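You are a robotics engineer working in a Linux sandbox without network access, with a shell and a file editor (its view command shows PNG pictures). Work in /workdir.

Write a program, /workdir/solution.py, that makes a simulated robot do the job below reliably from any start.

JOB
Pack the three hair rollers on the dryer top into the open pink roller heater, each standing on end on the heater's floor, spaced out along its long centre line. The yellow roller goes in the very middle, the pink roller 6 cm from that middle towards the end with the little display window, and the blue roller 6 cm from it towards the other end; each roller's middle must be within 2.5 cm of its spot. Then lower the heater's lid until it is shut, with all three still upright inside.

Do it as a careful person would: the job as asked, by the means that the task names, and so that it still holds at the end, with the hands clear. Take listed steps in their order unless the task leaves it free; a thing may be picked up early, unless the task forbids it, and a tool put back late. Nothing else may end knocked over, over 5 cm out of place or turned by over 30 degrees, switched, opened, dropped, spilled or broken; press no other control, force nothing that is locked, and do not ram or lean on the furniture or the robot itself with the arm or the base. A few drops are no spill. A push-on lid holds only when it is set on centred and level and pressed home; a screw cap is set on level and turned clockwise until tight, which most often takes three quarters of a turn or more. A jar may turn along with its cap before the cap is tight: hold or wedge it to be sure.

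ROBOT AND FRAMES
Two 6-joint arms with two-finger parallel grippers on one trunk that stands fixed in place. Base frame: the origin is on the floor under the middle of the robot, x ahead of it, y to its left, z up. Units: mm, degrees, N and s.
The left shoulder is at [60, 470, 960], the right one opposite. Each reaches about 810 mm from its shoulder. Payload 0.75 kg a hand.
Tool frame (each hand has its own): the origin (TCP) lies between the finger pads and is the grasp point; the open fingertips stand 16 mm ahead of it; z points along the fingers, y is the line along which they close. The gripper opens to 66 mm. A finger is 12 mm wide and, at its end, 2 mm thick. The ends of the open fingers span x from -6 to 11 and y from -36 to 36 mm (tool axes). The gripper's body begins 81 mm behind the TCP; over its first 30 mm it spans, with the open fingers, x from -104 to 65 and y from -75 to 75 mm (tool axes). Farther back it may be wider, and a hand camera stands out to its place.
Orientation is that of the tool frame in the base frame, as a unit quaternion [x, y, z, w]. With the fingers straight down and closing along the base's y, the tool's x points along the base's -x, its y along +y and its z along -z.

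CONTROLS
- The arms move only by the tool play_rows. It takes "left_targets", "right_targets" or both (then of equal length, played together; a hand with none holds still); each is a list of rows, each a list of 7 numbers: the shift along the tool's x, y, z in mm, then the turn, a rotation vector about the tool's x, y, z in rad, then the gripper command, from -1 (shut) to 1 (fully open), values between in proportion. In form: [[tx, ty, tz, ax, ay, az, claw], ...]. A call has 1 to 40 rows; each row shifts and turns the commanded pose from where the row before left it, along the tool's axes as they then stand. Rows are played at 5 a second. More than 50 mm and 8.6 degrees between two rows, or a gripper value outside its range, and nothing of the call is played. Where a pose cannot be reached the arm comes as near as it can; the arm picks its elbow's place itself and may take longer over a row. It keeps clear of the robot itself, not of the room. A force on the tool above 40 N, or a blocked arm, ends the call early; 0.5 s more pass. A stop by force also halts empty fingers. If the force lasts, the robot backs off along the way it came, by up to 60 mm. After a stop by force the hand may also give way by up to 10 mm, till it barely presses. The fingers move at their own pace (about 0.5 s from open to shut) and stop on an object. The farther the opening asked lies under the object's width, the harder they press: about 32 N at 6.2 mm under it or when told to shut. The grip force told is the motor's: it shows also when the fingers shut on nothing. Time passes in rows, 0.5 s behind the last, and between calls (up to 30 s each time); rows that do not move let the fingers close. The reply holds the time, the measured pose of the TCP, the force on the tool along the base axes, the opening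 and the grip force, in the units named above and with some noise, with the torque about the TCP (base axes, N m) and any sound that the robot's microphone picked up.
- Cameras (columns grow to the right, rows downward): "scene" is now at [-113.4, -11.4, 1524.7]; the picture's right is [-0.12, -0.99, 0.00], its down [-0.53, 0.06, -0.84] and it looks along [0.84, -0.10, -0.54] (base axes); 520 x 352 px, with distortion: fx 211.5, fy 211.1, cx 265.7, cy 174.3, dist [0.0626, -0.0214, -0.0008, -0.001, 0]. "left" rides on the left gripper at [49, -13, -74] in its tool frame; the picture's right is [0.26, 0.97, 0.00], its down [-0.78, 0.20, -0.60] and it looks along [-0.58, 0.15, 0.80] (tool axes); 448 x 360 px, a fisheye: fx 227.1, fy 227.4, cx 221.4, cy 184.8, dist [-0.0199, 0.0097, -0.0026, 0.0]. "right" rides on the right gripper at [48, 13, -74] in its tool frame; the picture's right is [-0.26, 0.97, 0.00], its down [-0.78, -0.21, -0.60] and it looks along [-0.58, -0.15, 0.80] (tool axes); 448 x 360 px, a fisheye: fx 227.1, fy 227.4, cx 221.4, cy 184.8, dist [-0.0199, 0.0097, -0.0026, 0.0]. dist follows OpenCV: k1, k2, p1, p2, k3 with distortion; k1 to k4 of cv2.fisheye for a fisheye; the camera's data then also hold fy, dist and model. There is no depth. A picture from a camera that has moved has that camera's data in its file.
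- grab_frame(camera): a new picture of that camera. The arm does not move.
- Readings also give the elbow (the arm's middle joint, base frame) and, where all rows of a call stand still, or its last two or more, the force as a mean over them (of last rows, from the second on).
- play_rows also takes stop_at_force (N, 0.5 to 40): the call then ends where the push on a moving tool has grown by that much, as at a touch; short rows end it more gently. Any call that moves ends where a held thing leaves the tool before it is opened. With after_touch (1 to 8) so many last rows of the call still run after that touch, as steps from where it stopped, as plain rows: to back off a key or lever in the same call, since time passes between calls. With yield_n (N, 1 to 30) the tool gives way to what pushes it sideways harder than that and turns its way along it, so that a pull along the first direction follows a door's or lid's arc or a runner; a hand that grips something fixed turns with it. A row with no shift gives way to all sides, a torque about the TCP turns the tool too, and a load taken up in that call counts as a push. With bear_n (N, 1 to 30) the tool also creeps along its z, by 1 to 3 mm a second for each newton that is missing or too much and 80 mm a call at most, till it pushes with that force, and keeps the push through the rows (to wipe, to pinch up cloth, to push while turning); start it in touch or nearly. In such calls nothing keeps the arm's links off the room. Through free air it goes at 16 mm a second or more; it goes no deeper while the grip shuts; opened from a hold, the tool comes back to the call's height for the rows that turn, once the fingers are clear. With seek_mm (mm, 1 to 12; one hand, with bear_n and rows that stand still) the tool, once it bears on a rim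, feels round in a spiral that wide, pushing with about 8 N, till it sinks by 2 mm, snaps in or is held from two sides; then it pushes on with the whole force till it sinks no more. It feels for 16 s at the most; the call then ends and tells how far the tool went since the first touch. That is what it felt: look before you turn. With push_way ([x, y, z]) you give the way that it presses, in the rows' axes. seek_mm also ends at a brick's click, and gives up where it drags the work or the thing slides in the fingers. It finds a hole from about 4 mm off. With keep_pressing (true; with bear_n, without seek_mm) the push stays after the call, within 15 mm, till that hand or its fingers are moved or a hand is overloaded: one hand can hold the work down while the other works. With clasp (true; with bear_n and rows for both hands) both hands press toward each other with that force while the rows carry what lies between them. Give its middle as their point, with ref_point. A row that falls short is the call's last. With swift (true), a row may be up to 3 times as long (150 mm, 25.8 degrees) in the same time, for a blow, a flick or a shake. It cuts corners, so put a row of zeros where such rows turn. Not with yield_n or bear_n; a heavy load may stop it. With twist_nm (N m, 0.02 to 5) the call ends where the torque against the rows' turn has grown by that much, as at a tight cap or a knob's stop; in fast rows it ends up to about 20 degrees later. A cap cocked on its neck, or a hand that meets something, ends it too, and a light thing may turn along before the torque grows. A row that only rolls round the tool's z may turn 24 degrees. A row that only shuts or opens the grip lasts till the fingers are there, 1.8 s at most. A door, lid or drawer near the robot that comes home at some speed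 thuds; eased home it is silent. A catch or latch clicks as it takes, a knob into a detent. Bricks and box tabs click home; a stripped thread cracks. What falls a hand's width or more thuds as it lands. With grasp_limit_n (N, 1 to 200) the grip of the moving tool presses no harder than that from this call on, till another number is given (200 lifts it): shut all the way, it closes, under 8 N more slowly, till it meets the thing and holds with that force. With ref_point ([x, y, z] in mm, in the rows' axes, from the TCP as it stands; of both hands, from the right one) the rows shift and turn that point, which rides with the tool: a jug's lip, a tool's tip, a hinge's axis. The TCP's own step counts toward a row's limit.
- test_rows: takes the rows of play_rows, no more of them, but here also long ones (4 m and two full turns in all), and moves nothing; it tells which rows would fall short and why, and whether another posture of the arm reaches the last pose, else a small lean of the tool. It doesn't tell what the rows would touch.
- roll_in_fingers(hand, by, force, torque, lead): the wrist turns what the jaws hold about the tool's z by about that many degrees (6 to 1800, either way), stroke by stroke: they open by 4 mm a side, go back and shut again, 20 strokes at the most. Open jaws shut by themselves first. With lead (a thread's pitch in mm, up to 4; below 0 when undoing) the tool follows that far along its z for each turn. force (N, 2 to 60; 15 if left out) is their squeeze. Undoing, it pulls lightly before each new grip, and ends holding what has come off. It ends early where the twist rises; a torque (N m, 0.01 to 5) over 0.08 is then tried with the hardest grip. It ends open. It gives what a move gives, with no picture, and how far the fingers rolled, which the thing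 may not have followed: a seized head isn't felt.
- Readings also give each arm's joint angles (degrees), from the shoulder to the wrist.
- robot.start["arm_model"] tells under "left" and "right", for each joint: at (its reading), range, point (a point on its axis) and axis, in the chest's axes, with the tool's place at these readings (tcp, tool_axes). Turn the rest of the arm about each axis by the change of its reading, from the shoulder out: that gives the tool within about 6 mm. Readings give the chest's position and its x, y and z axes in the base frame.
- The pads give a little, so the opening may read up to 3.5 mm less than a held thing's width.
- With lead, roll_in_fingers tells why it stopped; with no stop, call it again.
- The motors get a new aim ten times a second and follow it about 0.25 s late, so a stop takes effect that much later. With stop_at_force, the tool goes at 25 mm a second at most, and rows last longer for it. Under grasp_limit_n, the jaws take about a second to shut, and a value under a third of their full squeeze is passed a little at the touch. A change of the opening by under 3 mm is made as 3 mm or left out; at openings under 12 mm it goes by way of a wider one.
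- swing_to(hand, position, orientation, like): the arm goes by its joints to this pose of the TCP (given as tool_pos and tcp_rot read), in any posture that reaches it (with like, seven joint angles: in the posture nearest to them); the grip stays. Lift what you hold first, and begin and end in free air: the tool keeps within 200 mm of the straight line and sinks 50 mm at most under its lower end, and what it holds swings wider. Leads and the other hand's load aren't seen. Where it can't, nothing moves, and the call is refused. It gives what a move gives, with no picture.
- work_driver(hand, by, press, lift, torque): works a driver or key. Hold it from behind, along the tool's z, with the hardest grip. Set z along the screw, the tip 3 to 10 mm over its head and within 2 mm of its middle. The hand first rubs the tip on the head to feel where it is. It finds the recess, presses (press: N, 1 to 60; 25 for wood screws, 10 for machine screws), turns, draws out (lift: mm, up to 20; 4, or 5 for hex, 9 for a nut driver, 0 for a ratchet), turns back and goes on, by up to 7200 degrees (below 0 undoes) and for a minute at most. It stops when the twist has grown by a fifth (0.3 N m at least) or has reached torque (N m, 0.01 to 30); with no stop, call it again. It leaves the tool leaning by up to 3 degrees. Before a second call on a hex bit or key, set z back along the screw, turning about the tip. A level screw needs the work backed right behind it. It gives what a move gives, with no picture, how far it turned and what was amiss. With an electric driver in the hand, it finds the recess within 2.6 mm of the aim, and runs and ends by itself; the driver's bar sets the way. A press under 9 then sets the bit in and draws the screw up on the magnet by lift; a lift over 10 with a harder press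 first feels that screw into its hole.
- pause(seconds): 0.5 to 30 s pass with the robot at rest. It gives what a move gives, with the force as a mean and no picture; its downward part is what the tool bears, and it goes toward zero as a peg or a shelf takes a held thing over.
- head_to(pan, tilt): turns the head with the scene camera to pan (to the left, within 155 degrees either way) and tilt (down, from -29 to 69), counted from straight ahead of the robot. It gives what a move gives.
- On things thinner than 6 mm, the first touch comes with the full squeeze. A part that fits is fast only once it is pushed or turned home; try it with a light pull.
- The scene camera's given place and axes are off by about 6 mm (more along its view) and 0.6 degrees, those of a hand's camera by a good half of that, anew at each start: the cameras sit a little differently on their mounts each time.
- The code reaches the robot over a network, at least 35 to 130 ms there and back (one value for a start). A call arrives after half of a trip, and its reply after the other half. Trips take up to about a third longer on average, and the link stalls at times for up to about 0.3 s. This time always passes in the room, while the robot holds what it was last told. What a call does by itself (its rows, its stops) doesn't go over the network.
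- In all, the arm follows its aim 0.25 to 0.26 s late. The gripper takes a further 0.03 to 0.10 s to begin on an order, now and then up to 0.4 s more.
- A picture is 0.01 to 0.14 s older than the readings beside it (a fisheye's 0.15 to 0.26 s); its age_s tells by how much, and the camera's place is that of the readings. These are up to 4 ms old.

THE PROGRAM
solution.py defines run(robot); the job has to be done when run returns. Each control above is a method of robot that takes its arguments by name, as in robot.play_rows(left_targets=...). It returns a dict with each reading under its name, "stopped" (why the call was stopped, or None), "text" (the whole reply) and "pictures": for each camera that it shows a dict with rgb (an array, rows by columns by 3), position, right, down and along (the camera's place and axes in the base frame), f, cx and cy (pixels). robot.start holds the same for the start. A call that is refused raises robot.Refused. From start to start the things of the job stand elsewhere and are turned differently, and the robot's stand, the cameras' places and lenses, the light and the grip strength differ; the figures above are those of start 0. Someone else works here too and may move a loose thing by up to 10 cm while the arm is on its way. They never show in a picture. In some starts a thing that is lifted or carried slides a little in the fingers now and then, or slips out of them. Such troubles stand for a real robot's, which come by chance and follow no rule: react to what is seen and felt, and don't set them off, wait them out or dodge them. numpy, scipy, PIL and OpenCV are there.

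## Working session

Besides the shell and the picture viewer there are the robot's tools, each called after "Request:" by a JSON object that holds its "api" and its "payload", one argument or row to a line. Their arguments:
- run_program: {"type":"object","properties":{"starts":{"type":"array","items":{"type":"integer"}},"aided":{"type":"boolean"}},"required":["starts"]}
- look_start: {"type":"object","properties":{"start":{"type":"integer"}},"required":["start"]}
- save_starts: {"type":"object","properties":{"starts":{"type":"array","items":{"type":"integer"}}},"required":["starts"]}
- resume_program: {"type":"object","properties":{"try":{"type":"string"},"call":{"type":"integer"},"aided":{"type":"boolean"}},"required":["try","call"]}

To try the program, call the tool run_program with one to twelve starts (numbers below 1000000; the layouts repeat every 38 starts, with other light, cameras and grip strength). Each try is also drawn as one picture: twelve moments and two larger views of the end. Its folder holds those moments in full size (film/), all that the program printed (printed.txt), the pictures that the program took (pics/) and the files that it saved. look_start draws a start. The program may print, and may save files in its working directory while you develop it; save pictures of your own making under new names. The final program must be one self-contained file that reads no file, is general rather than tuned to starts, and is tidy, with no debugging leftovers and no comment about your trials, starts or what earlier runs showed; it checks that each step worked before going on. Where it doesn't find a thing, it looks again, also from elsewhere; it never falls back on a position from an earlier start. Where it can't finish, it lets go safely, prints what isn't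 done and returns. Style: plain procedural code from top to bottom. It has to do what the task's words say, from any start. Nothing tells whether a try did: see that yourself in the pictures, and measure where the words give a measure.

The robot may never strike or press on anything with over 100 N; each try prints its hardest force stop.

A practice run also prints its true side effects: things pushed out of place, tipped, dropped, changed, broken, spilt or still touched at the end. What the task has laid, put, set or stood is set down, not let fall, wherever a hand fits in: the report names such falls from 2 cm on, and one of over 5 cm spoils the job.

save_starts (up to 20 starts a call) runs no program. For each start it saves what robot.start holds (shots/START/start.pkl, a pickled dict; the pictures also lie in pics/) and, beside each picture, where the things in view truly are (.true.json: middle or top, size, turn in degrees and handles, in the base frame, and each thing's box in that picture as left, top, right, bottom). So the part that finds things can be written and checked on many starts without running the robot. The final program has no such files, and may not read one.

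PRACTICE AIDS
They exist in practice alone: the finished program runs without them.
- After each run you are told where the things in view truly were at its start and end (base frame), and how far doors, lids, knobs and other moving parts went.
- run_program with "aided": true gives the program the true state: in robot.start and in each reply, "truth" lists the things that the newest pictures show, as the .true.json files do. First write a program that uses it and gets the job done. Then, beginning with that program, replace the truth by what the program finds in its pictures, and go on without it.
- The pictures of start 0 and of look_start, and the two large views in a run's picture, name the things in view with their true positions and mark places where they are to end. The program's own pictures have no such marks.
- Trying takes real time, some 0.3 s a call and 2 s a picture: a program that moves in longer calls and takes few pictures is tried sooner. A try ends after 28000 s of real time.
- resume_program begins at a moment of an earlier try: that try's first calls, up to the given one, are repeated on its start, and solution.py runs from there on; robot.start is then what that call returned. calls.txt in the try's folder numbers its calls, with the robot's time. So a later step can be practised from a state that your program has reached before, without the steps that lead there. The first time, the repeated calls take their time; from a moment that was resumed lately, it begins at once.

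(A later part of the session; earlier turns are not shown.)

View /workdir/tmp/m1.png

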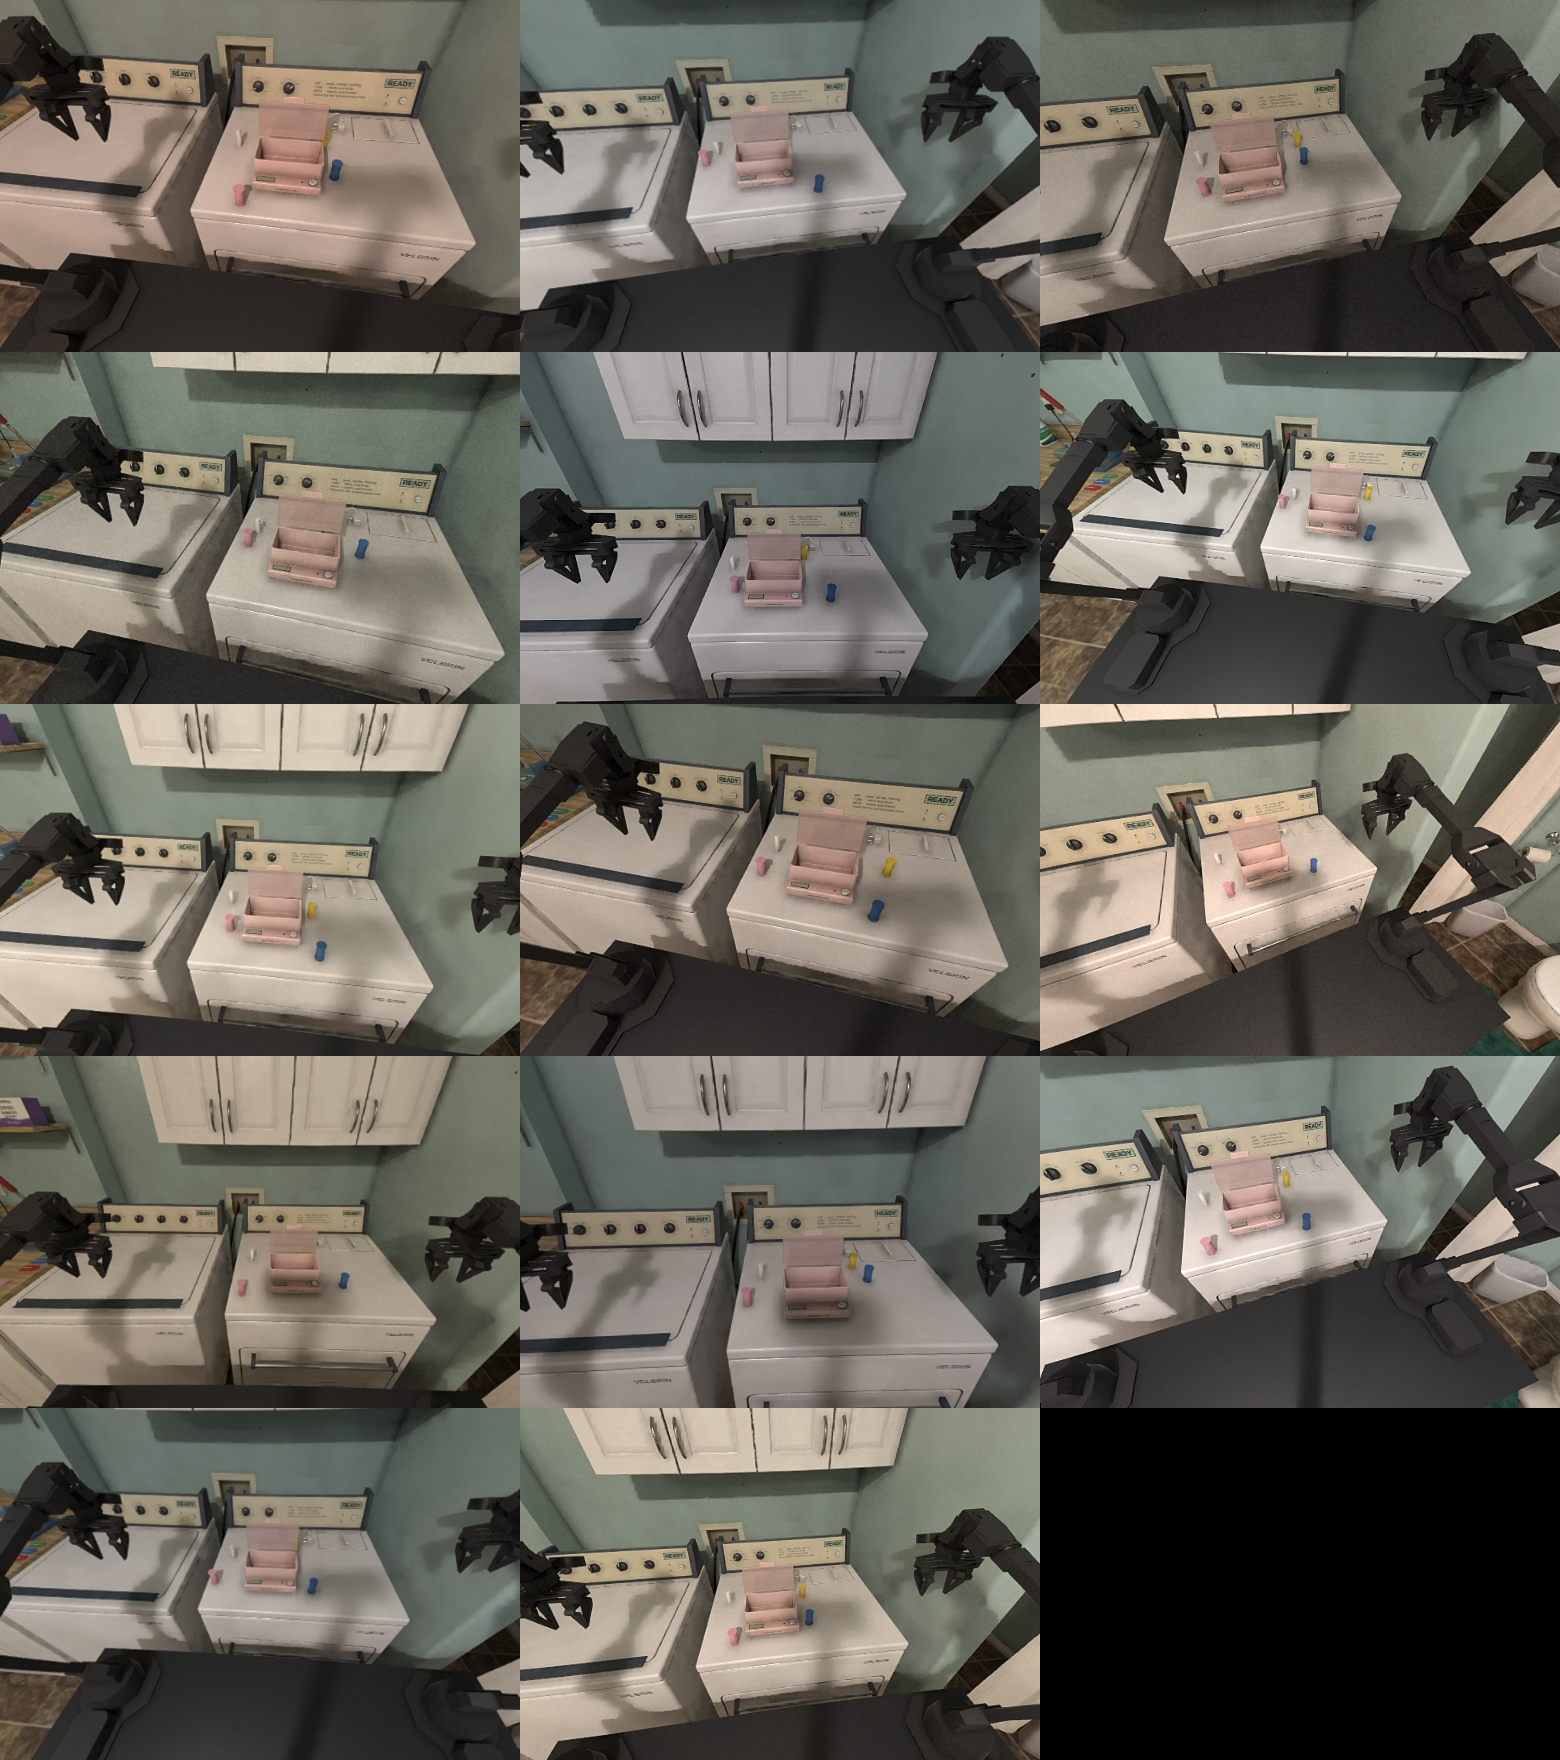

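```bash
cd /workdir; for c in scene left right; do python3 -c "
import json
for x in json.load(open('shots/20/pics/000_$c.true.json'))['things']: print(x)
"; echo; done; python3 -c "
import pickle
d=pickle.load(open('shots/20/start.pkl','rb'))
print(d['text']); print(d['arm_model'])
from PIL import Image
W=Image.new('RGB',(520+448*2,360))
W.paste(Image.fromarray(d['pictures']['scene']['rgb']),(0,0))
W.paste(Image.fromarray(d['pictures']['left']['rgb']),(520,0))
W.paste(Image.fromarray(d['pictures']['right']['rgb']),(968,0))
W.save('tmp/m.png')
"
```

```text
{'name': 'hair roller', 'centre': [363.0, 4.0, 945.0], 'size': [32.0, 30.0, 60.0], 'yaw': -12.0, 'tilt': 0, 'foot_top_z': [915.0, 975.0], 'box': [210, 194, 223, 213]}
{'name': 'roller heater', 'top': [490.0, -160.0, 931.0], 'size': [184.0, 94.0], 'yaw': -90.0}
{'name': 'hair roller', 'centre': [505.0, -334.0, 945.0], 'size': [32.0, 30.0, 60.0], 'yaw': -142.0, 'tilt': 0, 'foot_top_z': [915.0, 975.0], 'box': [286, 154, 294, 169]}
{'name': 'roller heater lid', 'centre': [556.0, -160.0, 1067.0], 'handles': [[567.0, -160.0, 1127.0]], 'moves': 'turns', 'axis': [0.0, 1.0, 0.0], 'pivot': [545.0, -160.0, 1009.0], 'now': 100.0, 'shut_open': [0.0, 100.0], 'box': [219, 120, 271, 155]}
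{'name': 'roller heater start button', 'centre': [414.0, -235.0, 955.0], 'handles': [[414.0, -235.0, 958.0]], 'moves': 'slides', 'axis': [0.0, 0.0, -1.0], 'now': -0.0, 'shut_open': [0.0, 3.0], 'box': [273, 175, 278, 180]}
{'name': 'roller heater', 'centre': [470.0, -160.0, 959.0], 'size': [200.0, 150.0, 89.0], 'yaw': -90.0, 'tilt': 0, 'foot_top_z': [915.0, 1004.0], 'box': [225, 149, 283, 197]}
{'name': 'washer lid', 'centre': [570.0, 551.0, 910.0], 'handles': [[326.0, 551.0, 920.0]], 'moves': 'turns', 'axis': [0.0, 1.0, 0.0], 'pivot': [800.0, 900.0, 916.0], 'now': -0.0, 'shut_open': [0.0, 100.0], 'box': [-5, 151, 155, 274]}

{'name': 'hair roller', 'centre': [363.0, 4.0, 945.0], 'size': [32.0, 30.0, 60.0], 'yaw': -12.0, 'tilt': 0, 'foot_top_z': [915.0, 975.0], 'box': [-24, 71, 8, 105]}
{'name': 'roller heater', 'top': [490.0, -160.0, 931.0], 'size': [184.0, 94.0], 'yaw': -90.0}
{'name': 'hair roller', 'centre': [505.0, -334.0, 945.0], 'size': [32.0, 30.0, 60.0], 'yaw': -142.0, 'tilt': 0, 'foot_top_z': [915.0, 975.0]}
{'name': 'roller heater lid', 'centre': [556.0, -160.0, 1067.0], 'handles': [[567.0, -160.0, 1127.0]], 'moves': 'turns', 'axis': [0.0, 1.0, 0.0], 'pivot': [545.0, -160.0, 1009.0], 'now': 100.0, 'shut_open': [0.0, 100.0]}
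{'name': 'roller heater start button', 'centre': [414.0, -235.0, 955.0], 'handles': [[414.0, -235.0, 958.0]], 'moves': 'slides', 'axis': [0.0, 0.0, -1.0], 'now': -0.0, 'shut_open': [0.0, 3.0]}
{'name': 'roller heater', 'centre': [470.0, -160.0, 959.0], 'size': [200.0, 150.0, 89.0], 'yaw': -90.0, 'tilt': 0, 'foot_top_z': [915.0, 1004.0], 'box': [-31, 85, 6, 153]}
{'name': 'washer lid', 'centre': [570.0, 551.0, 910.0], 'handles': [[326.0, 551.0, 920.0]], 'moves': 'turns', 'axis': [0.0, 1.0, 0.0], 'pivot': [800.0, 900.0, 916.0], 'now': -0.0, 'shut_open': [0.0, 100.0], 'box': [84, 70, 397, 282]}

{'name': 'hair roller', 'centre': [363.0, 4.0, 945.0], 'size': [32.0, 30.0, 60.0], 'yaw': -12.0, 'tilt': 0, 'foot_top_z': [915.0, 975.0], 'box': [375, 48, 414, 80]}
{'name': 'roller heater', 'top': [490.0, -160.0, 931.0], 'size': [184.0, 94.0], 'yaw': -90.0}
{'name': 'hair roller', 'centre': [505.0, -334.0, 945.0], 'size': [32.0, 30.0, 60.0], 'yaw': -142.0, 'tilt': 0, 'foot_top_z': [915.0, 975.0], 'box': [235, 156, 253, 186]}
{'name': 'roller heater lid', 'centre': [556.0, -160.0, 1067.0], 'handles': [[567.0, -160.0, 1127.0]], 'moves': 'turns', 'axis': [0.0, 1.0, 0.0], 'pivot': [545.0, -160.0, 1009.0], 'now': 100.0, 'shut_open': [0.0, 100.0], 'box': [288, 189, 412, 254]}
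{'name': 'roller heater start button', 'centre': [414.0, -235.0, 955.0], 'handles': [[414.0, -235.0, 958.0]], 'moves': 'slides', 'axis': [0.0, 0.0, -1.0], 'now': -0.0, 'shut_open': [0.0, 3.0], 'box': [276, 110, 290, 124]}
{'name': 'roller heater', 'centre': [470.0, -160.0, 959.0], 'size': [200.0, 150.0, 89.0], 'yaw': -90.0, 'tilt': 0, 'foot_top_z': [915.0, 1004.0], 'box': [263, 68, 391, 194]}
{'name': 'washer lid', 'centre': [570.0, 551.0, 910.0], 'handles': [[326.0, 551.0, 920.0]], 'moves': 'turns', 'axis': [0.0, 1.0, 0.0], 'pivot': [800.0, 900.0, 916.0], 'now': -0.0, 'shut_open': [0.0, 100.0], 'box': [427, 47, 474, 150]}

time: 0.0
left_tool_pos: [299.6, 470.3, 1157.7]
left_tcp_rot: [0.001, 1.0, 0.0, -0.004]
left_contact_force: [0.3, 0.3, 1.4]
left_moment: [0.03, 0.02, -0.01]
left_finger_gap: 65.9
left_grip_force: 0.1
left_joint angles: [-0.1, -19.4, 0.0, 91.1, 0.0, 108.8, -0.2]
left_elbow: [17.2, 470.1, 1263.1]
right_tool_pos: [299.9, -291.8, 1233.6]
right_tcp_rot: [-0.001, 1.0, -0.002, -0.004]
right_contact_force: [-0.1, 0.4, 1.0]
right_moment: [-0.02, 0.02, -0.05]
right_finger_gap: 65.9
right_grip_force: 0.0
right_joint angles: [36.5, -0.9, 0.0, 55.8, 0.1, 125.5, 36.4]
right_elbow: [103.9, -437.1, 1261.0]
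chest position: [0.1, 0.1, 960.0]
chest axes: [[1.0, -0.0002, 0.0], [0.0002, 1.0, 0.0], [0.0, 0.0, 1.0]]
head pan, tilt: [-17.7, 43.4]
{'left': {'at': [-0.12, -19.39, 0.0, 91.06, 0.03, 108.85, -0.2], 'range': [[-175.0, 175.0], [-104.0, 70.0], [0.0, 0.0], [2.0, 178.0], [-175.0, 175.0], [-105.0, 126.0], [-175.0, 175.0]], 'point': [[60.0, 470.0, -48.0], [60.0, 470.0, 0.0], [60.0, 470.0, 0.0], [16.6, 469.9, 302.8], [206.4, 470.3, 365.7], [301.4, 470.5, 397.1], [300.4, 470.4, 292.4]], 'axis': [[0.0, 0.0, -1.0], [-0.0021, 1.0, 0.0], [0.0, 0.0, 0.0], [-0.0021, 1.0, 0.0], [-0.9493, -0.002, -0.3145], [-0.0019, 1.0, -0.0005], [0.0091, 0.0005, 1.0]], 'slides': [False, False, False, False, False, False, False], 'tcp': [299.6, 470.4, 197.4], 'tool_axes': [[-1.0, 0.0008, 0.0083], [0.0008, 1.0, -0.0005], [-0.0083, -0.0005, -1.0]]}, 'right': {'at': [36.52, -0.9, 0.0, 55.81, 0.13, 125.51, 36.43], 'range': [[-175.0, 175.0], [-104.0, 70.0], [0.0, 0.0], [2.0, 178.0], [-175.0, 175.0], [-105.0, 126.0], [-175.0, 175.0]], 'point': [[60.0, -470.0, -48.1], [60.0, -470.0, 0.0], [60.0, -470.0, 0.0], [104.1, -437.4, 300.9], [235.6, -340.0, 415.9], [301.3, -291.3, 473.4], [300.6, -291.6, 368.6]], 'axis': [[0.0, 0.0, 1.0], [-0.5951, 0.8037, 0.0], [0.0, 0.0, 0.0], [-0.5951, 0.8037, 0.0], [0.6576, 0.4869, 0.5749], [-0.5961, 0.8029, 0.0018], [-0.007, -0.0029, -1.0]], 'slides': [False, False, False, False, False, False, False], 'tcp': [300.0, -291.9, 273.6], 'tool_axes': [[-1.0, -0.002, 0.0062], [-0.002, 1.0, -0.0029], [-0.0062, -0.0029, -1.0]]}}
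```

View /workdir/tmp/m.png

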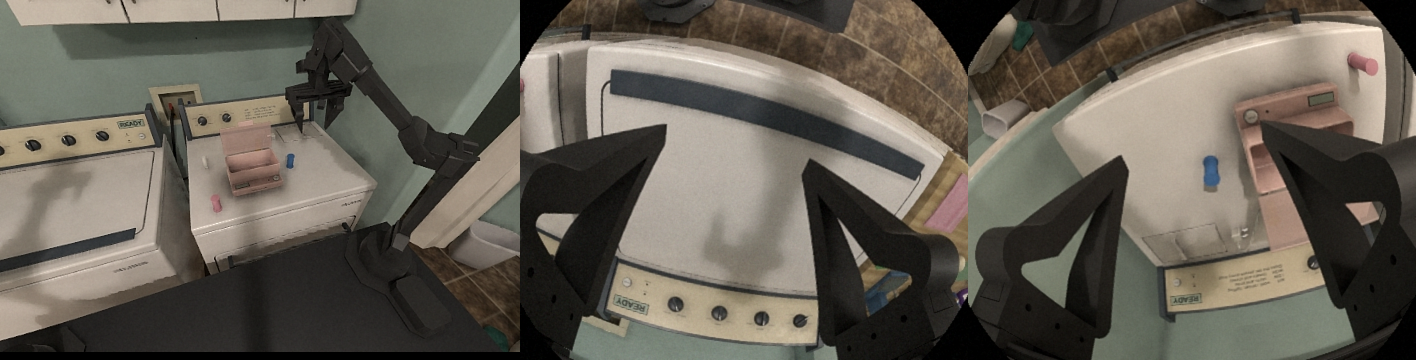

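```bash
mkdir -p /workdir/dev && cd /workdir && cat > dev/base.py <<'EOF'
import numpy as np, pickle, time
from scipy.spatial.transform import Rotation as Rot

def pose_of(r, hand):
    return np.array(r[hand + "_tool_pos"], float), Rot.from_quat(r[hand + "_tcp_rot"]).as_matrix()

def aim(az, lean, roll=0.0):
    a, l = np.radians(az), np.radians(lean)
    z = np.array([np.sin(l) * np.cos(a), np.sin(l) * np.sin(a), -np.cos(l)])
    y = np.array([-np.sin(a), np.cos(a), 0.0])
    return np.column_stack([np.cross(y, z), y, z]) @ Rot.from_rotvec([0, 0, np.radians(roll)]).as_matrix()

def rows_to(p0, R0, p1, R1, claw, step=30.0, turn=6.0):
    w = Rot.from_matrix(R0.T @ R1).as_rotvec()
    n = int(max(1, np.ceil(np.linalg.norm(p1 - p0) / step), np.ceil(np.degrees(np.linalg.norm(w)) / turn)))
    rows, R = [], R0
    for i in range(n):
        rows.append([*(R.T @ (p1 - p0) / n), *(w / n), claw])
        R = R @ Rot.from_rotvec(w / n).as_matrix()
    return [[float(v) for v in r] for r in rows]

LOG = []
CMD = {}
def go(robot, hand, p, R, claw=1.0, tag="", **kw):
    p = np.array(p, float)
    rows = rows_to(*CMD[hand], p, R, claw) + [[0, 0, 0, 0, 0, 0, claw]] * 2
    r = robot.play_rows(**{hand + "_targets": rows}, **kw)
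    CMD[hand] = (p, R)
    q, Q = pose_of(r, hand)
    print(tag, hand, "t", r["time"], "err", np.round(q - p, 1), np.round(np.degrees(Rot.from_matrix(Q @ R.T).as_rotvec()), 1), "F", r[hand + "_contact_force"], "q", r[hand + "_joint angles"], r["stopped"], list(r["pictures"]))
    LOG.append((tag, r))
    return r
def snap(robot, cam, tag=""):
    r = robot.grab_frame(camera=cam)
    LOG.append((tag, r))
    return r
def dump():
    pickle.dump(LOG, open("log.pkl", "wb"))
EOF
cat dev/base.py > solution.py; cat >> solution.py <<'EOF'
def run(robot):
    s = robot.start
    for h in ("left", "right"):
        CMD[h] = pose_of(s, h)
    try:
        r = go(robot, "right", [350, -250, 1200], aim(30, 40), tag="a")
        print(r["text"]); print(r.keys())
        r = snap(robot, "right", "a_pic"); print(r["text"]); print(r.keys())
        go(robot, "right", [350, -250, 1200], aim(30, 40), tag="a_again")
        go(robot, "right", [350, -250, 1200], aim(30, 40), tag="a_again")
        go(robot, "right", [470, -150, 1100], aim(20, 35), tag="b")
        go(robot, "right", [350, -250, 1200], aim(30, 40), tag="a_back")
        # hands facing each other, well above the dryer
        go(robot, "right", [330, -40, 1250], aim(60, 80), tag="c")
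        go(robot, "left", [330, 140, 1250], aim(-60, 80), tag="d")
        snap(robot, "scene", "d_scene")
        snap(robot, "right", "d_right")
        for c in (0.3, -0.1, -1):
            go(robot, "right", [330, -40, 1250], aim(60, 80), claw=c, tag="claw%g" % c)
    finally:
        dump()
EOF
```

```text
(no output)
```

Request:
{"api": "run_program", "payload": {
  "starts": [0],
  "aided": true
}}

```text
start 0: the program ran to its end; ended at 22 s after 13 calls; force stops 0; side effects: none; picture: runs/004_start0/film.png
truly, at the start (base frame, mm): hair roller middle [421.0, 104.0, 945.0], turned 24.0 degrees; hair roller middle [414.0, -295.0, 945.0], turned -48.0 degrees; roller heater lid middle [606.0, -110.0, 1067.0], turned to 100.0 degrees (shut 0.0, open 100.0); roller heater start button middle [464.0, -185.0, 955.0], slid to -0.0 (shut 0.0, open 3.0); washer lid middle [620.0, 602.0, 910.0], turned to -0.0 degrees (shut 0.0, open 100.0)
truly, at the end (base frame, mm): hair roller middle [421.0, 104.0, 945.0], turned 24.0 degrees; hair roller middle [414.0, -295.0, 945.0], turned -48.0 degrees; roller heater lid middle [606.0, -110.0, 1067.0], turned to 100.0 degrees (shut 0.0, open 100.0); roller heater start button middle [464.0, -185.0, 955.0], slid to -0.0 (shut 0.0, open 3.0); roller heater middle [520.0, -110.0, 959.0], turned -90.0 degrees
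truly, parts that move: roller heater lid turns from 0 (shut) to 100 (open) degrees: 100 at the start, 100 to 100 on the way, 100 at the end; roller heater start button slides from 0 (shut) to 3 (open) mm: -0 at the start, -0 to -0 on the way, -0 at the end; washer lid turns from 0 (shut) to 100 (open) degrees: -0 at the start, -0 to -0 on the way, -0 at the end
act_force: [-3.6, -0.5, -4.0]
left_mean force: [-3.27, -0.21, -4.76]
left_moment: [0.02, -0.31, 0.02]
left_finger_gap: 66.0
left_grip_force: 0.0
left_joint angles: [0.2, -19.3, 0.0, 90.9, -0.1, 108.9, 0.1]
left_elbow: [17.1, 470.0, 1263.0]
right_tool_pos: [349.1, -250.1, 1202.2]
right_tcp_rot: [-0.242, 0.907, 0.087, 0.334]
right_contact_force: [0.6, -0.4, 6.9]
right_mean force: [1.25, 0.28, 7.85]
right_moment: [-0.26, 0.31, -0.1]
right_finger_gap: 66.0
right_grip_force: 0.1
right_joint angles: [41.5, -20.6, 0.0, 92.5, -8.2, 68.5, 11.8]
right_elbow: [23.1, -503.0, 1262.2]
right joints allow a turn about the tool's z of: [160.0, -180.0]
chest position: [0.1, 0.0, 960.1]
chest axes: [[1.0, 0.0, 0.0], [0.0, 1.0, 0.0], [0.0, 0.0, 1.0]]
head pan, tilt: [-6.9, 32.4]
dict_keys(['stopped', 'text', 'time', 'left_tool_pos', 'left_tcp_rot', 'left_contact_force', 'left_mean force', 'left_moment', 'left_finger_gap', 'left_grip_force', 'left_joint angles', 'left_elbow', 'right_tool_pos', 'right_tcp_rot', 'right_contact_force', 'right_mean force', 'right_moment', 'right_finger_gap', 'right_grip_force', 'right_joint angles', 'right_elbow', "right joints allow a turn about the tool's z of", 'chest position', 'chest axes', 'head pan, tilt', 'truth', 'pictures'])
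taken
dict_keys(['stopped', 'text', 'taken', 'truth', 'pictures'])
a_again right t 4.0 err [-0.9 -0.1  2.2] [-0.  -0.4 -0.2] F [0.6, 0.1, 8.4] q [41.5, -20.6, 0.0, 92.5, -8.2, 68.5, 11.8] None []
a_again right t 5.2 err [-0.9 -0.1  2.2] [-0.  -0.4 -0.2] F [0.9, -0.1, 8.1] q [41.5, -20.6, 0.0, 92.5, -8.2, 68.5, 11.8] None []
b right t 7.6 err [-3.  -2.1 -4.3] [-1.   0.2  0.1] F [-12.8, -13.7, -7.1] q [43.1, 10.2, 0.0, 76.8, -15.2, 61.9, 26.2] None []
a_back right t 9.9 err [ 3.   3.  -4.3] [-0.7  0.3 -0.1] F [9.0, 9.4, 8.2] q [41.4, -19.4, 0.0, 92.5, -8.1, 68.5, 11.6] None []
c right t 12.7 err [-0.8 -0.8 -7. ] [-1.3  0.1  0.2] F [-7.4, -11.8, -7.8] q [56.6, -9.1, 0.0, 96.0, 13.2, 14.8, -14.0] None []
d left t 17.1 err [-2.1  0.1  2.4] [ 0.4 -0.5 -0.3] F [-0.8, 2.2, 4.1] q [43.1, -23.6, 0.0, 108.2, 47.7, 23.0, -49.1] None []
claw0.3 right t 18.8 err [-1.2 -0.3 -6.7] [-1.2  0.2  0.2] F [-7.4, -12.0, -7.9] q [56.7, -9.1, 0.0, 96.0, 13.1, 14.6, -13.8] None []
claw-0.1 right t 20.1 err [-1.1 -0.1 -5.9] [-1.1  0.2  0. ] F [-8.6, -11.7, -9.2] q [56.7, -9.0, 0.0, 95.9, 13.0, 14.6, -13.7] None []
claw-1 right t 21.5 err [-1.  0. -5.] [-1.   0.   0.1] F [-8.2, -11.4, -10.1] q [56.7, -9.0, 0.0, 95.8, 13.0, 14.6, -13.7] None []
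```

```bash
cd /workdir; ls -R runs/004_start0; cat runs/004_start0/calls.txt | cut -c1-200; head -20 runs/004_start0/printed.txt | cut -c1-250; cat > dev/mont.py <<'EOF'
import sys
from PIL import Image
def mont(files, out, cols=3, scale=1.0):
    ims=[Image.open(f).convert('RGB') if isinstance(f,str) else Image.fromarray(f) for f in files]
    ims=[i.resize((int(i.width*scale),int(i.height*scale)),Image.BICUBIC) for i in ims]
    w=max(i.width for i in ims); h=max(i.height for i in ims)
    W=Image.new('RGB',(w*min(cols,len(ims)),h*((len(ims)+cols-1)//cols)))
    for k,i in enumerate(ims): W.paste(i,((k%cols)*w,(k//cols)*h))
    W.save(out)
if __name__=='__main__':
    mont(sys.argv[3:], 'tmp/m.png', int(sys.argv[1]), float(sys.argv[2]))
EOF
python3 dev/mont.py 2 1.6 $(ls runs/004_start0/pics/*.png | grep -v 000_)
```

```text
runs/004_start0:
calls.txt
film
film.png
log.pkl
pics
printed.txt
solution.py

runs/004_start0/film:
00_0s.png
01_0s.png
02_5s.png
03_5s.png
04_5s.png
05_13s.png
06_13s.png
07_17s.png
08_17s.png
09_17s.png
10_22s.png
11_22s.png

runs/004_start0/pics:
000_left.json
000_left.png
000_right.json
000_right.png
000_scene.json
000_scene.png
002_right.json
002_right.png
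011_scene.json
011_scene.png
012_right.json
012_right.png
1 2.8 s play_rows
2 2.9 s grab_frame
3 4.0 s play_rows
4 5.2 s play_rows
5 7.6 s play_rows
6 9.9 s play_rows
7 12.7 s play_rows
8 17.1 s play_rows
9 17.3 s grab_frame
10 17.4 s grab_frame
11 18.8 s play_rows
12 20.1 s play_rows
13 21.5 s play_rows
a right t 2.8 err [-0.9 -0.1  2.2] [-0.  -0.4 -0.2] F [0.6, -0.4, 6.9] q [41.5, -20.6, 0.0, 92.5, -8.2, 68.5, 11.8] None []
time: 2.8
left_tool_pos: [300.2, 469.6, 1157.6]
left_tcp_rot: [-0.001, 1.0, 0.001, -0.005]
left_contact_force: [-3.6, -0.5, -4.0]
left_mean force: [-3.27, -0.21, -4.76]
left_moment: [0.02, -0.31, 0.02]
left_finger_gap: 66.0
left_grip_force: 0.0
left_joint angles: [0.2, -19.3, 0.0, 90.9, -0.1, 108.9, 0.1]
left_elbow: [17.1, 470.0, 1263.0]
right_tool_pos: [349.1, -250.1, 1202.2]
right_tcp_rot: [-0.242, 0.907, 0.087, 0.334]
right_contact_force: [0.6, -0.4, 6.9]
right_mean force: [1.25, 0.28, 7.85]
right_moment: [-0.26, 0.31, -0.1]
right_finger_gap: 66.0
right_grip_force: 0.1
right_joint angles: [41.5, -20.6, 0.0, 92.5, -8.2, 68.5, 11.8]
right_elbow: [23.1, -503.0, 1262.2]
```

View /workdir/tmp/m.png

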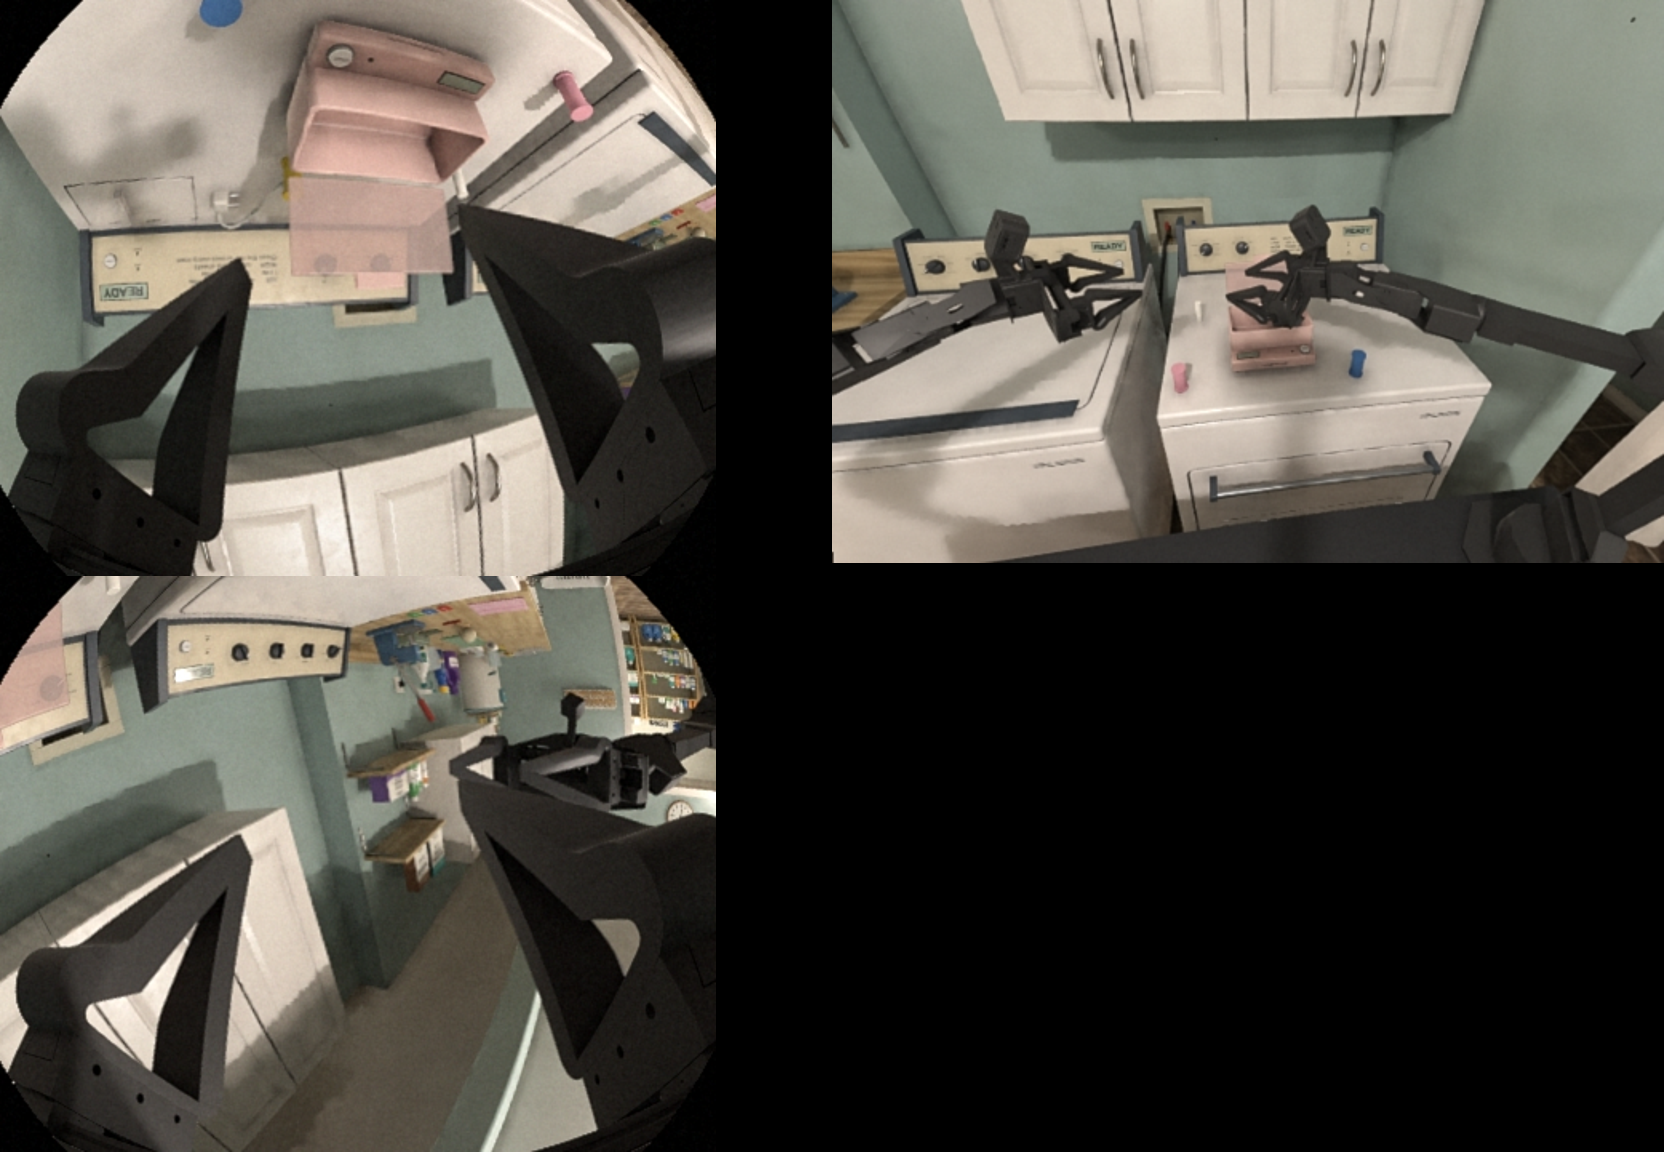

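```bash
cd /workdir; cat dev/base.py > solution.py; cat >> solution.py <<'EOF'
def run(robot):
    s = robot.start
    for h in ("left", "right"):
        CMD[h] = pose_of(s, h)
    try:
        r = robot.head_to(pan=0, tilt=15); print(r.keys(), list(r["pictures"]))
        go(robot, "right", [250, -200, 1350], aim(60, 70), tag="a")
        for roll in (0, 45, 90, 0, -90):
            go(robot, "right", [110, 40, 1460], aim(90, 90, roll), claw=0, tag="roll%d" % roll)
            snap(robot, "scene", "roll%d" % roll)
        go(robot, "right", [250, -200, 1350], aim(60, 70), tag="a")
        go(robot, "right", [350, -200, 1200], aim(30, 10), tag="a")
        for c in (1, 0.3, -0.3, -1):
            go(robot, "right", [350, -200, 1200], aim(30, 10), claw=c, tag="claw%g" % c)
            snap(robot, "right", "claw%g" % c)
        go(robot, "right", [480, -150, 1120], aim(10, 15), tag="h1"); snap(robot, "right", "h1")
        go(robot, "right", [480, -130, 1060], aim(10, 20), tag="h1"); snap(robot, "right", "h2")
        go(robot, "right", [480, -150, 1120], aim(10, 15), tag="h1")
        go(robot, "right", [480, -330, 1120], aim(10, 15), tag="h1")
        go(robot, "right", [560, -310, 1060], aim(70, 25), tag="h3"); snap(robot, "right", "h3")
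        go(robot, "right", [480, -330, 1120], aim(10, 15), tag="h1")
        go(robot, "right", [385, -305, 1030], aim(25, 15), tag="h4"); snap(robot, "right", "h4")
    finally:
        dump()
EOF
```

```text
(no output)
```

Request:
{"api": "run_program", "payload": {
  "starts": [0],
  "aided": true
}}

```text
start 0: the program ran to its end; ended at 51 s after 33 calls; force stops 0; side effects: none; picture: runs/005_start0/film.png
truly, at the start (base frame, mm): hair roller middle [421.0, 104.0, 945.0], turned 24.0 degrees; hair roller middle [414.0, -295.0, 945.0], turned -48.0 degrees; roller heater lid middle [606.0, -110.0, 1067.0], turned to 100.0 degrees (shut 0.0, open 100.0); roller heater start button middle [464.0, -185.0, 955.0], slid to -0.0 (shut 0.0, open 3.0); washer lid middle [620.0, 602.0, 910.0], turned to -0.0 degrees (shut 0.0, open 100.0)
truly, at the end (base frame, mm): hair roller middle [421.0, 104.0, 945.0], turned 24.0 degrees; hair roller middle [695.0, -182.0, 945.0], turned -101.0 degrees; hair roller middle [414.0, -295.0, 945.0], turned -48.0 degrees; roller heater lid middle [606.0, -110.0, 1067.0], turned to 100.0 degrees (shut 0.0, open 100.0); roller heater start button middle [464.0, -185.0, 955.0], slid to -0.0 (shut 0.0, open 3.0); roller heater middle [520.0, -110.0, 959.0], turned -90.0 degrees; roller heater cord middle [740.0, -193.0, 931.0]; roller heater plug middle [790.0, -274.0, 929.0], turned 72.0 degrees; washer lid middle [620.0, 602.0, 910.0], turned to -0.0 degrees (shut 0.0, open 100.0)
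truly, parts that move: roller heater lid turns from 0 (shut) to 100 (open) degrees: 100 at the start, 100 to 100 on the way, 100 at the end; roller heater start button slides from 0 (shut) to 3 (open) mm: -0 at the start, -0 to -0 on the way, -0 at the end; washer lid turns from 0 (shut) to 100 (open) degrees: -0 at the start, -0 to -0 on the way, -0 at the end; dryer heat dial turns from 0 (shut) to 110 (open) degrees: 110 at the start, 110 to 110 on the way, 110 at the end; dryer lint screen slides from 0 (shut) to 200 (open) mm: -0 at the start, -0 to -0 on the way, -0 at the end; dryer start button slides from 0 (shut) to 3 (open) mm: -0 at the start, -0 to -0 on the way, -0 at the end
, tilt', 'truth', 'pictures']) []
a right t 5.4 err [-1.9 -0.1 -4.9] [-1.1  0.4 -0.3] F [-4.0, -5.2, -12.5] q [49.3, -31.0, 0.0, 86.7, 11.6, 56.3, -10.5] None []
roll0 right t 8.4 err [-1.   5.4 -6.9] [-1.2 -0.4 -0.2] F [-4.7, -19.5, -24.9] q [81.4, 8.9, 0.0, 36.7, 11.6, 46.3, -8.7] None []
roll45 right t 11.0 err [-3.3  5.4 -6.3] [-1.1 -0.7 -0. ] F [1.0, 3.9, 9.5] q [81.6, 9.0, 0.0, 36.4, 11.5, 46.4, 36.1] None []
roll90 right t 13.7 err [-2.9  5.4 -6.3] [-1.1 -0.4 -0.2] F [3.2, 4.4, 11.4] q [81.7, 9.0, 0.0, 36.4, 11.2, 46.3, 81.5] None []
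roll0 right t 17.7 err [ -4.2   7.8 -10.1] [-1.5 -0.1  0.2] F [-3.1, -14.8, -20.8] q [81.7, 9.0, 0.0, 37.1, 11.9, 46.1, -8.7] None []
roll-90 right t 21.8 err [-3.   8.5 -9.5] [-1.1 -0.3 -0.2] F [-0.8, -4.1, -5.6] q [81.7, 9.0, 0.0, 37.3, 11.2, 45.5, -98.5] None []
a right t 26.2 err [ 2.3  5.5 -3. ] [-1.1 -0.4  0.1] F [3.5, 7.6, 9.8] q [49.4, -29.9, 0.0, 85.8, 11.7, 55.8, -11.4] None []
a right t 29.6 err [-1.5  1.3 -2.9] [-0.7 -0.   0.3] F [-13.5, -13.5, -18.6] q [44.8, 8.2, 0.0, 52.8, -3.2, 109.8, 13.0] None []
claw1 right t 30.7 err [-1.5  1.3 -2.9] [-0.7 -0.   0.3] F [-13.3, -13.3, -18.9] q [44.8, 8.2, 0.0, 52.7, -3.2, 109.8, 13.0] None []
claw0.3 right t 32.2 err [-0.9  0.4 -3. ] [-0.7  0.1  0.2] F [-12.8, -11.4, -16.9] q [44.6, 8.2, 0.0, 52.7, -3.2, 109.9, 13.0] None []
claw-0.3 right t 33.6 err [-0.9  0.4 -3. ] [-0.7  0.1  0.2] F [-12.3, -10.6, -15.7] q [44.6, 8.2, 0.0, 52.7, -3.2, 109.9, 13.0] None []
claw-1 right t 35.1 err [-0.9  0.4 -3.1] [-0.7  0.1  0.2] F [-11.9, -10.8, -16.2] q [44.6, 8.2, 0.0, 52.7, -3.2, 109.9, 13.0] None []
h1 right t 37.3 err [-0.7  1.4 -3.3] [-0.7  0.3  0.4] F [-0.8, -0.3, 2.4] q [40.4, 33.9, 0.0, 29.5, -8.0, 104.1, 27.0] None []
h1 right t 38.9 err [  3.5   1.9 -19.4] [-2.1  1.4  0.3] F [22.0, 18.9, 8.3] q [43.0, 28.6, 0.0, 54.7, -11.3, 82.4, 32.5] None []
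h1 right t 40.6 err [-1.1  1.  -3.2] [-0.7  0.1 -0. ] F [-22.5, -19.1, -17.3] q [40.6, 33.6, 0.0, 30.1, -8.4, 103.8, 27.5] None []
h1 right t 42.8 err [  5.6   1.7 -11.1] [-1.1  1.5 -0.1] F [20.7, 7.9, 11.6] q [19.7, 9.7, 0.0, 69.3, -3.0, 88.1, 9.4] None []
h3 right t 45.9 err [-1.4 -0.9 -1.8] [-0.5  0.5 -0. ] F [-23.1, -1.7, -10.0] q [9.8, 24.8, 0.0, 58.9, 21.1, 84.2, -59.9] None []
h1 right t 49.3 err [  5.4   0.4 -14.5] [-0.9  1.7  0.1] F [5.7, 1.6, -4.5] q [19.4, 9.5, 0.0, 70.2, -2.6, 87.5, 8.9] None []
h4 right t 51.3 err [ 2.4 -0.2 -5.6] [-1.   1.3 -0.4] F [14.1, 8.0, 4.7] q [27.2, -6.7, 0.0, 105.6, -1.0, 67.8, 2.8] None []
```

```bash
cd /workdir; ls runs/005_start0/pics/*.png; python3 - <<'EOF'
import sys; sys.path.insert(0,'dev')
import pickle
from mont import mont
L=pickle.load(open('runs/005_start0/log.pkl','rb'))
P=[(t,list(r['pictures'].values())[0]) for t,r in L if r['pictures']]
mont([p['rgb'] for t,p in P if t.startswith('roll')][:5],'tmp/a.png',2,1.7)
mont([p['rgb'] for t,p in P if t.startswith('h')],'tmp/b.png',2,1.9)
EOF
```

```text
runs/005_start0/pics/000_left.png
runs/005_start0/pics/000_right.png
runs/005_start0/pics/000_scene.png
runs/005_start0/pics/005_scene.png
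runs/005_start0/pics/007_scene.png
runs/005_start0/pics/009_scene.png
runs/005_start0/pics/011_scene.png
runs/005_start0/pics/013_scene.png
runs/005_start0/pics/018_right.png
runs/005_start0/pics/020_right.png
runs/005_start0/pics/022_right.png
runs/005_start0/pics/025_right.png
runs/005_start0/pics/027_right.png
runs/005_start0/pics/029_right.png
runs/005_start0/pics/035_right.png
runs/005_start0/pics/039_right.png
```

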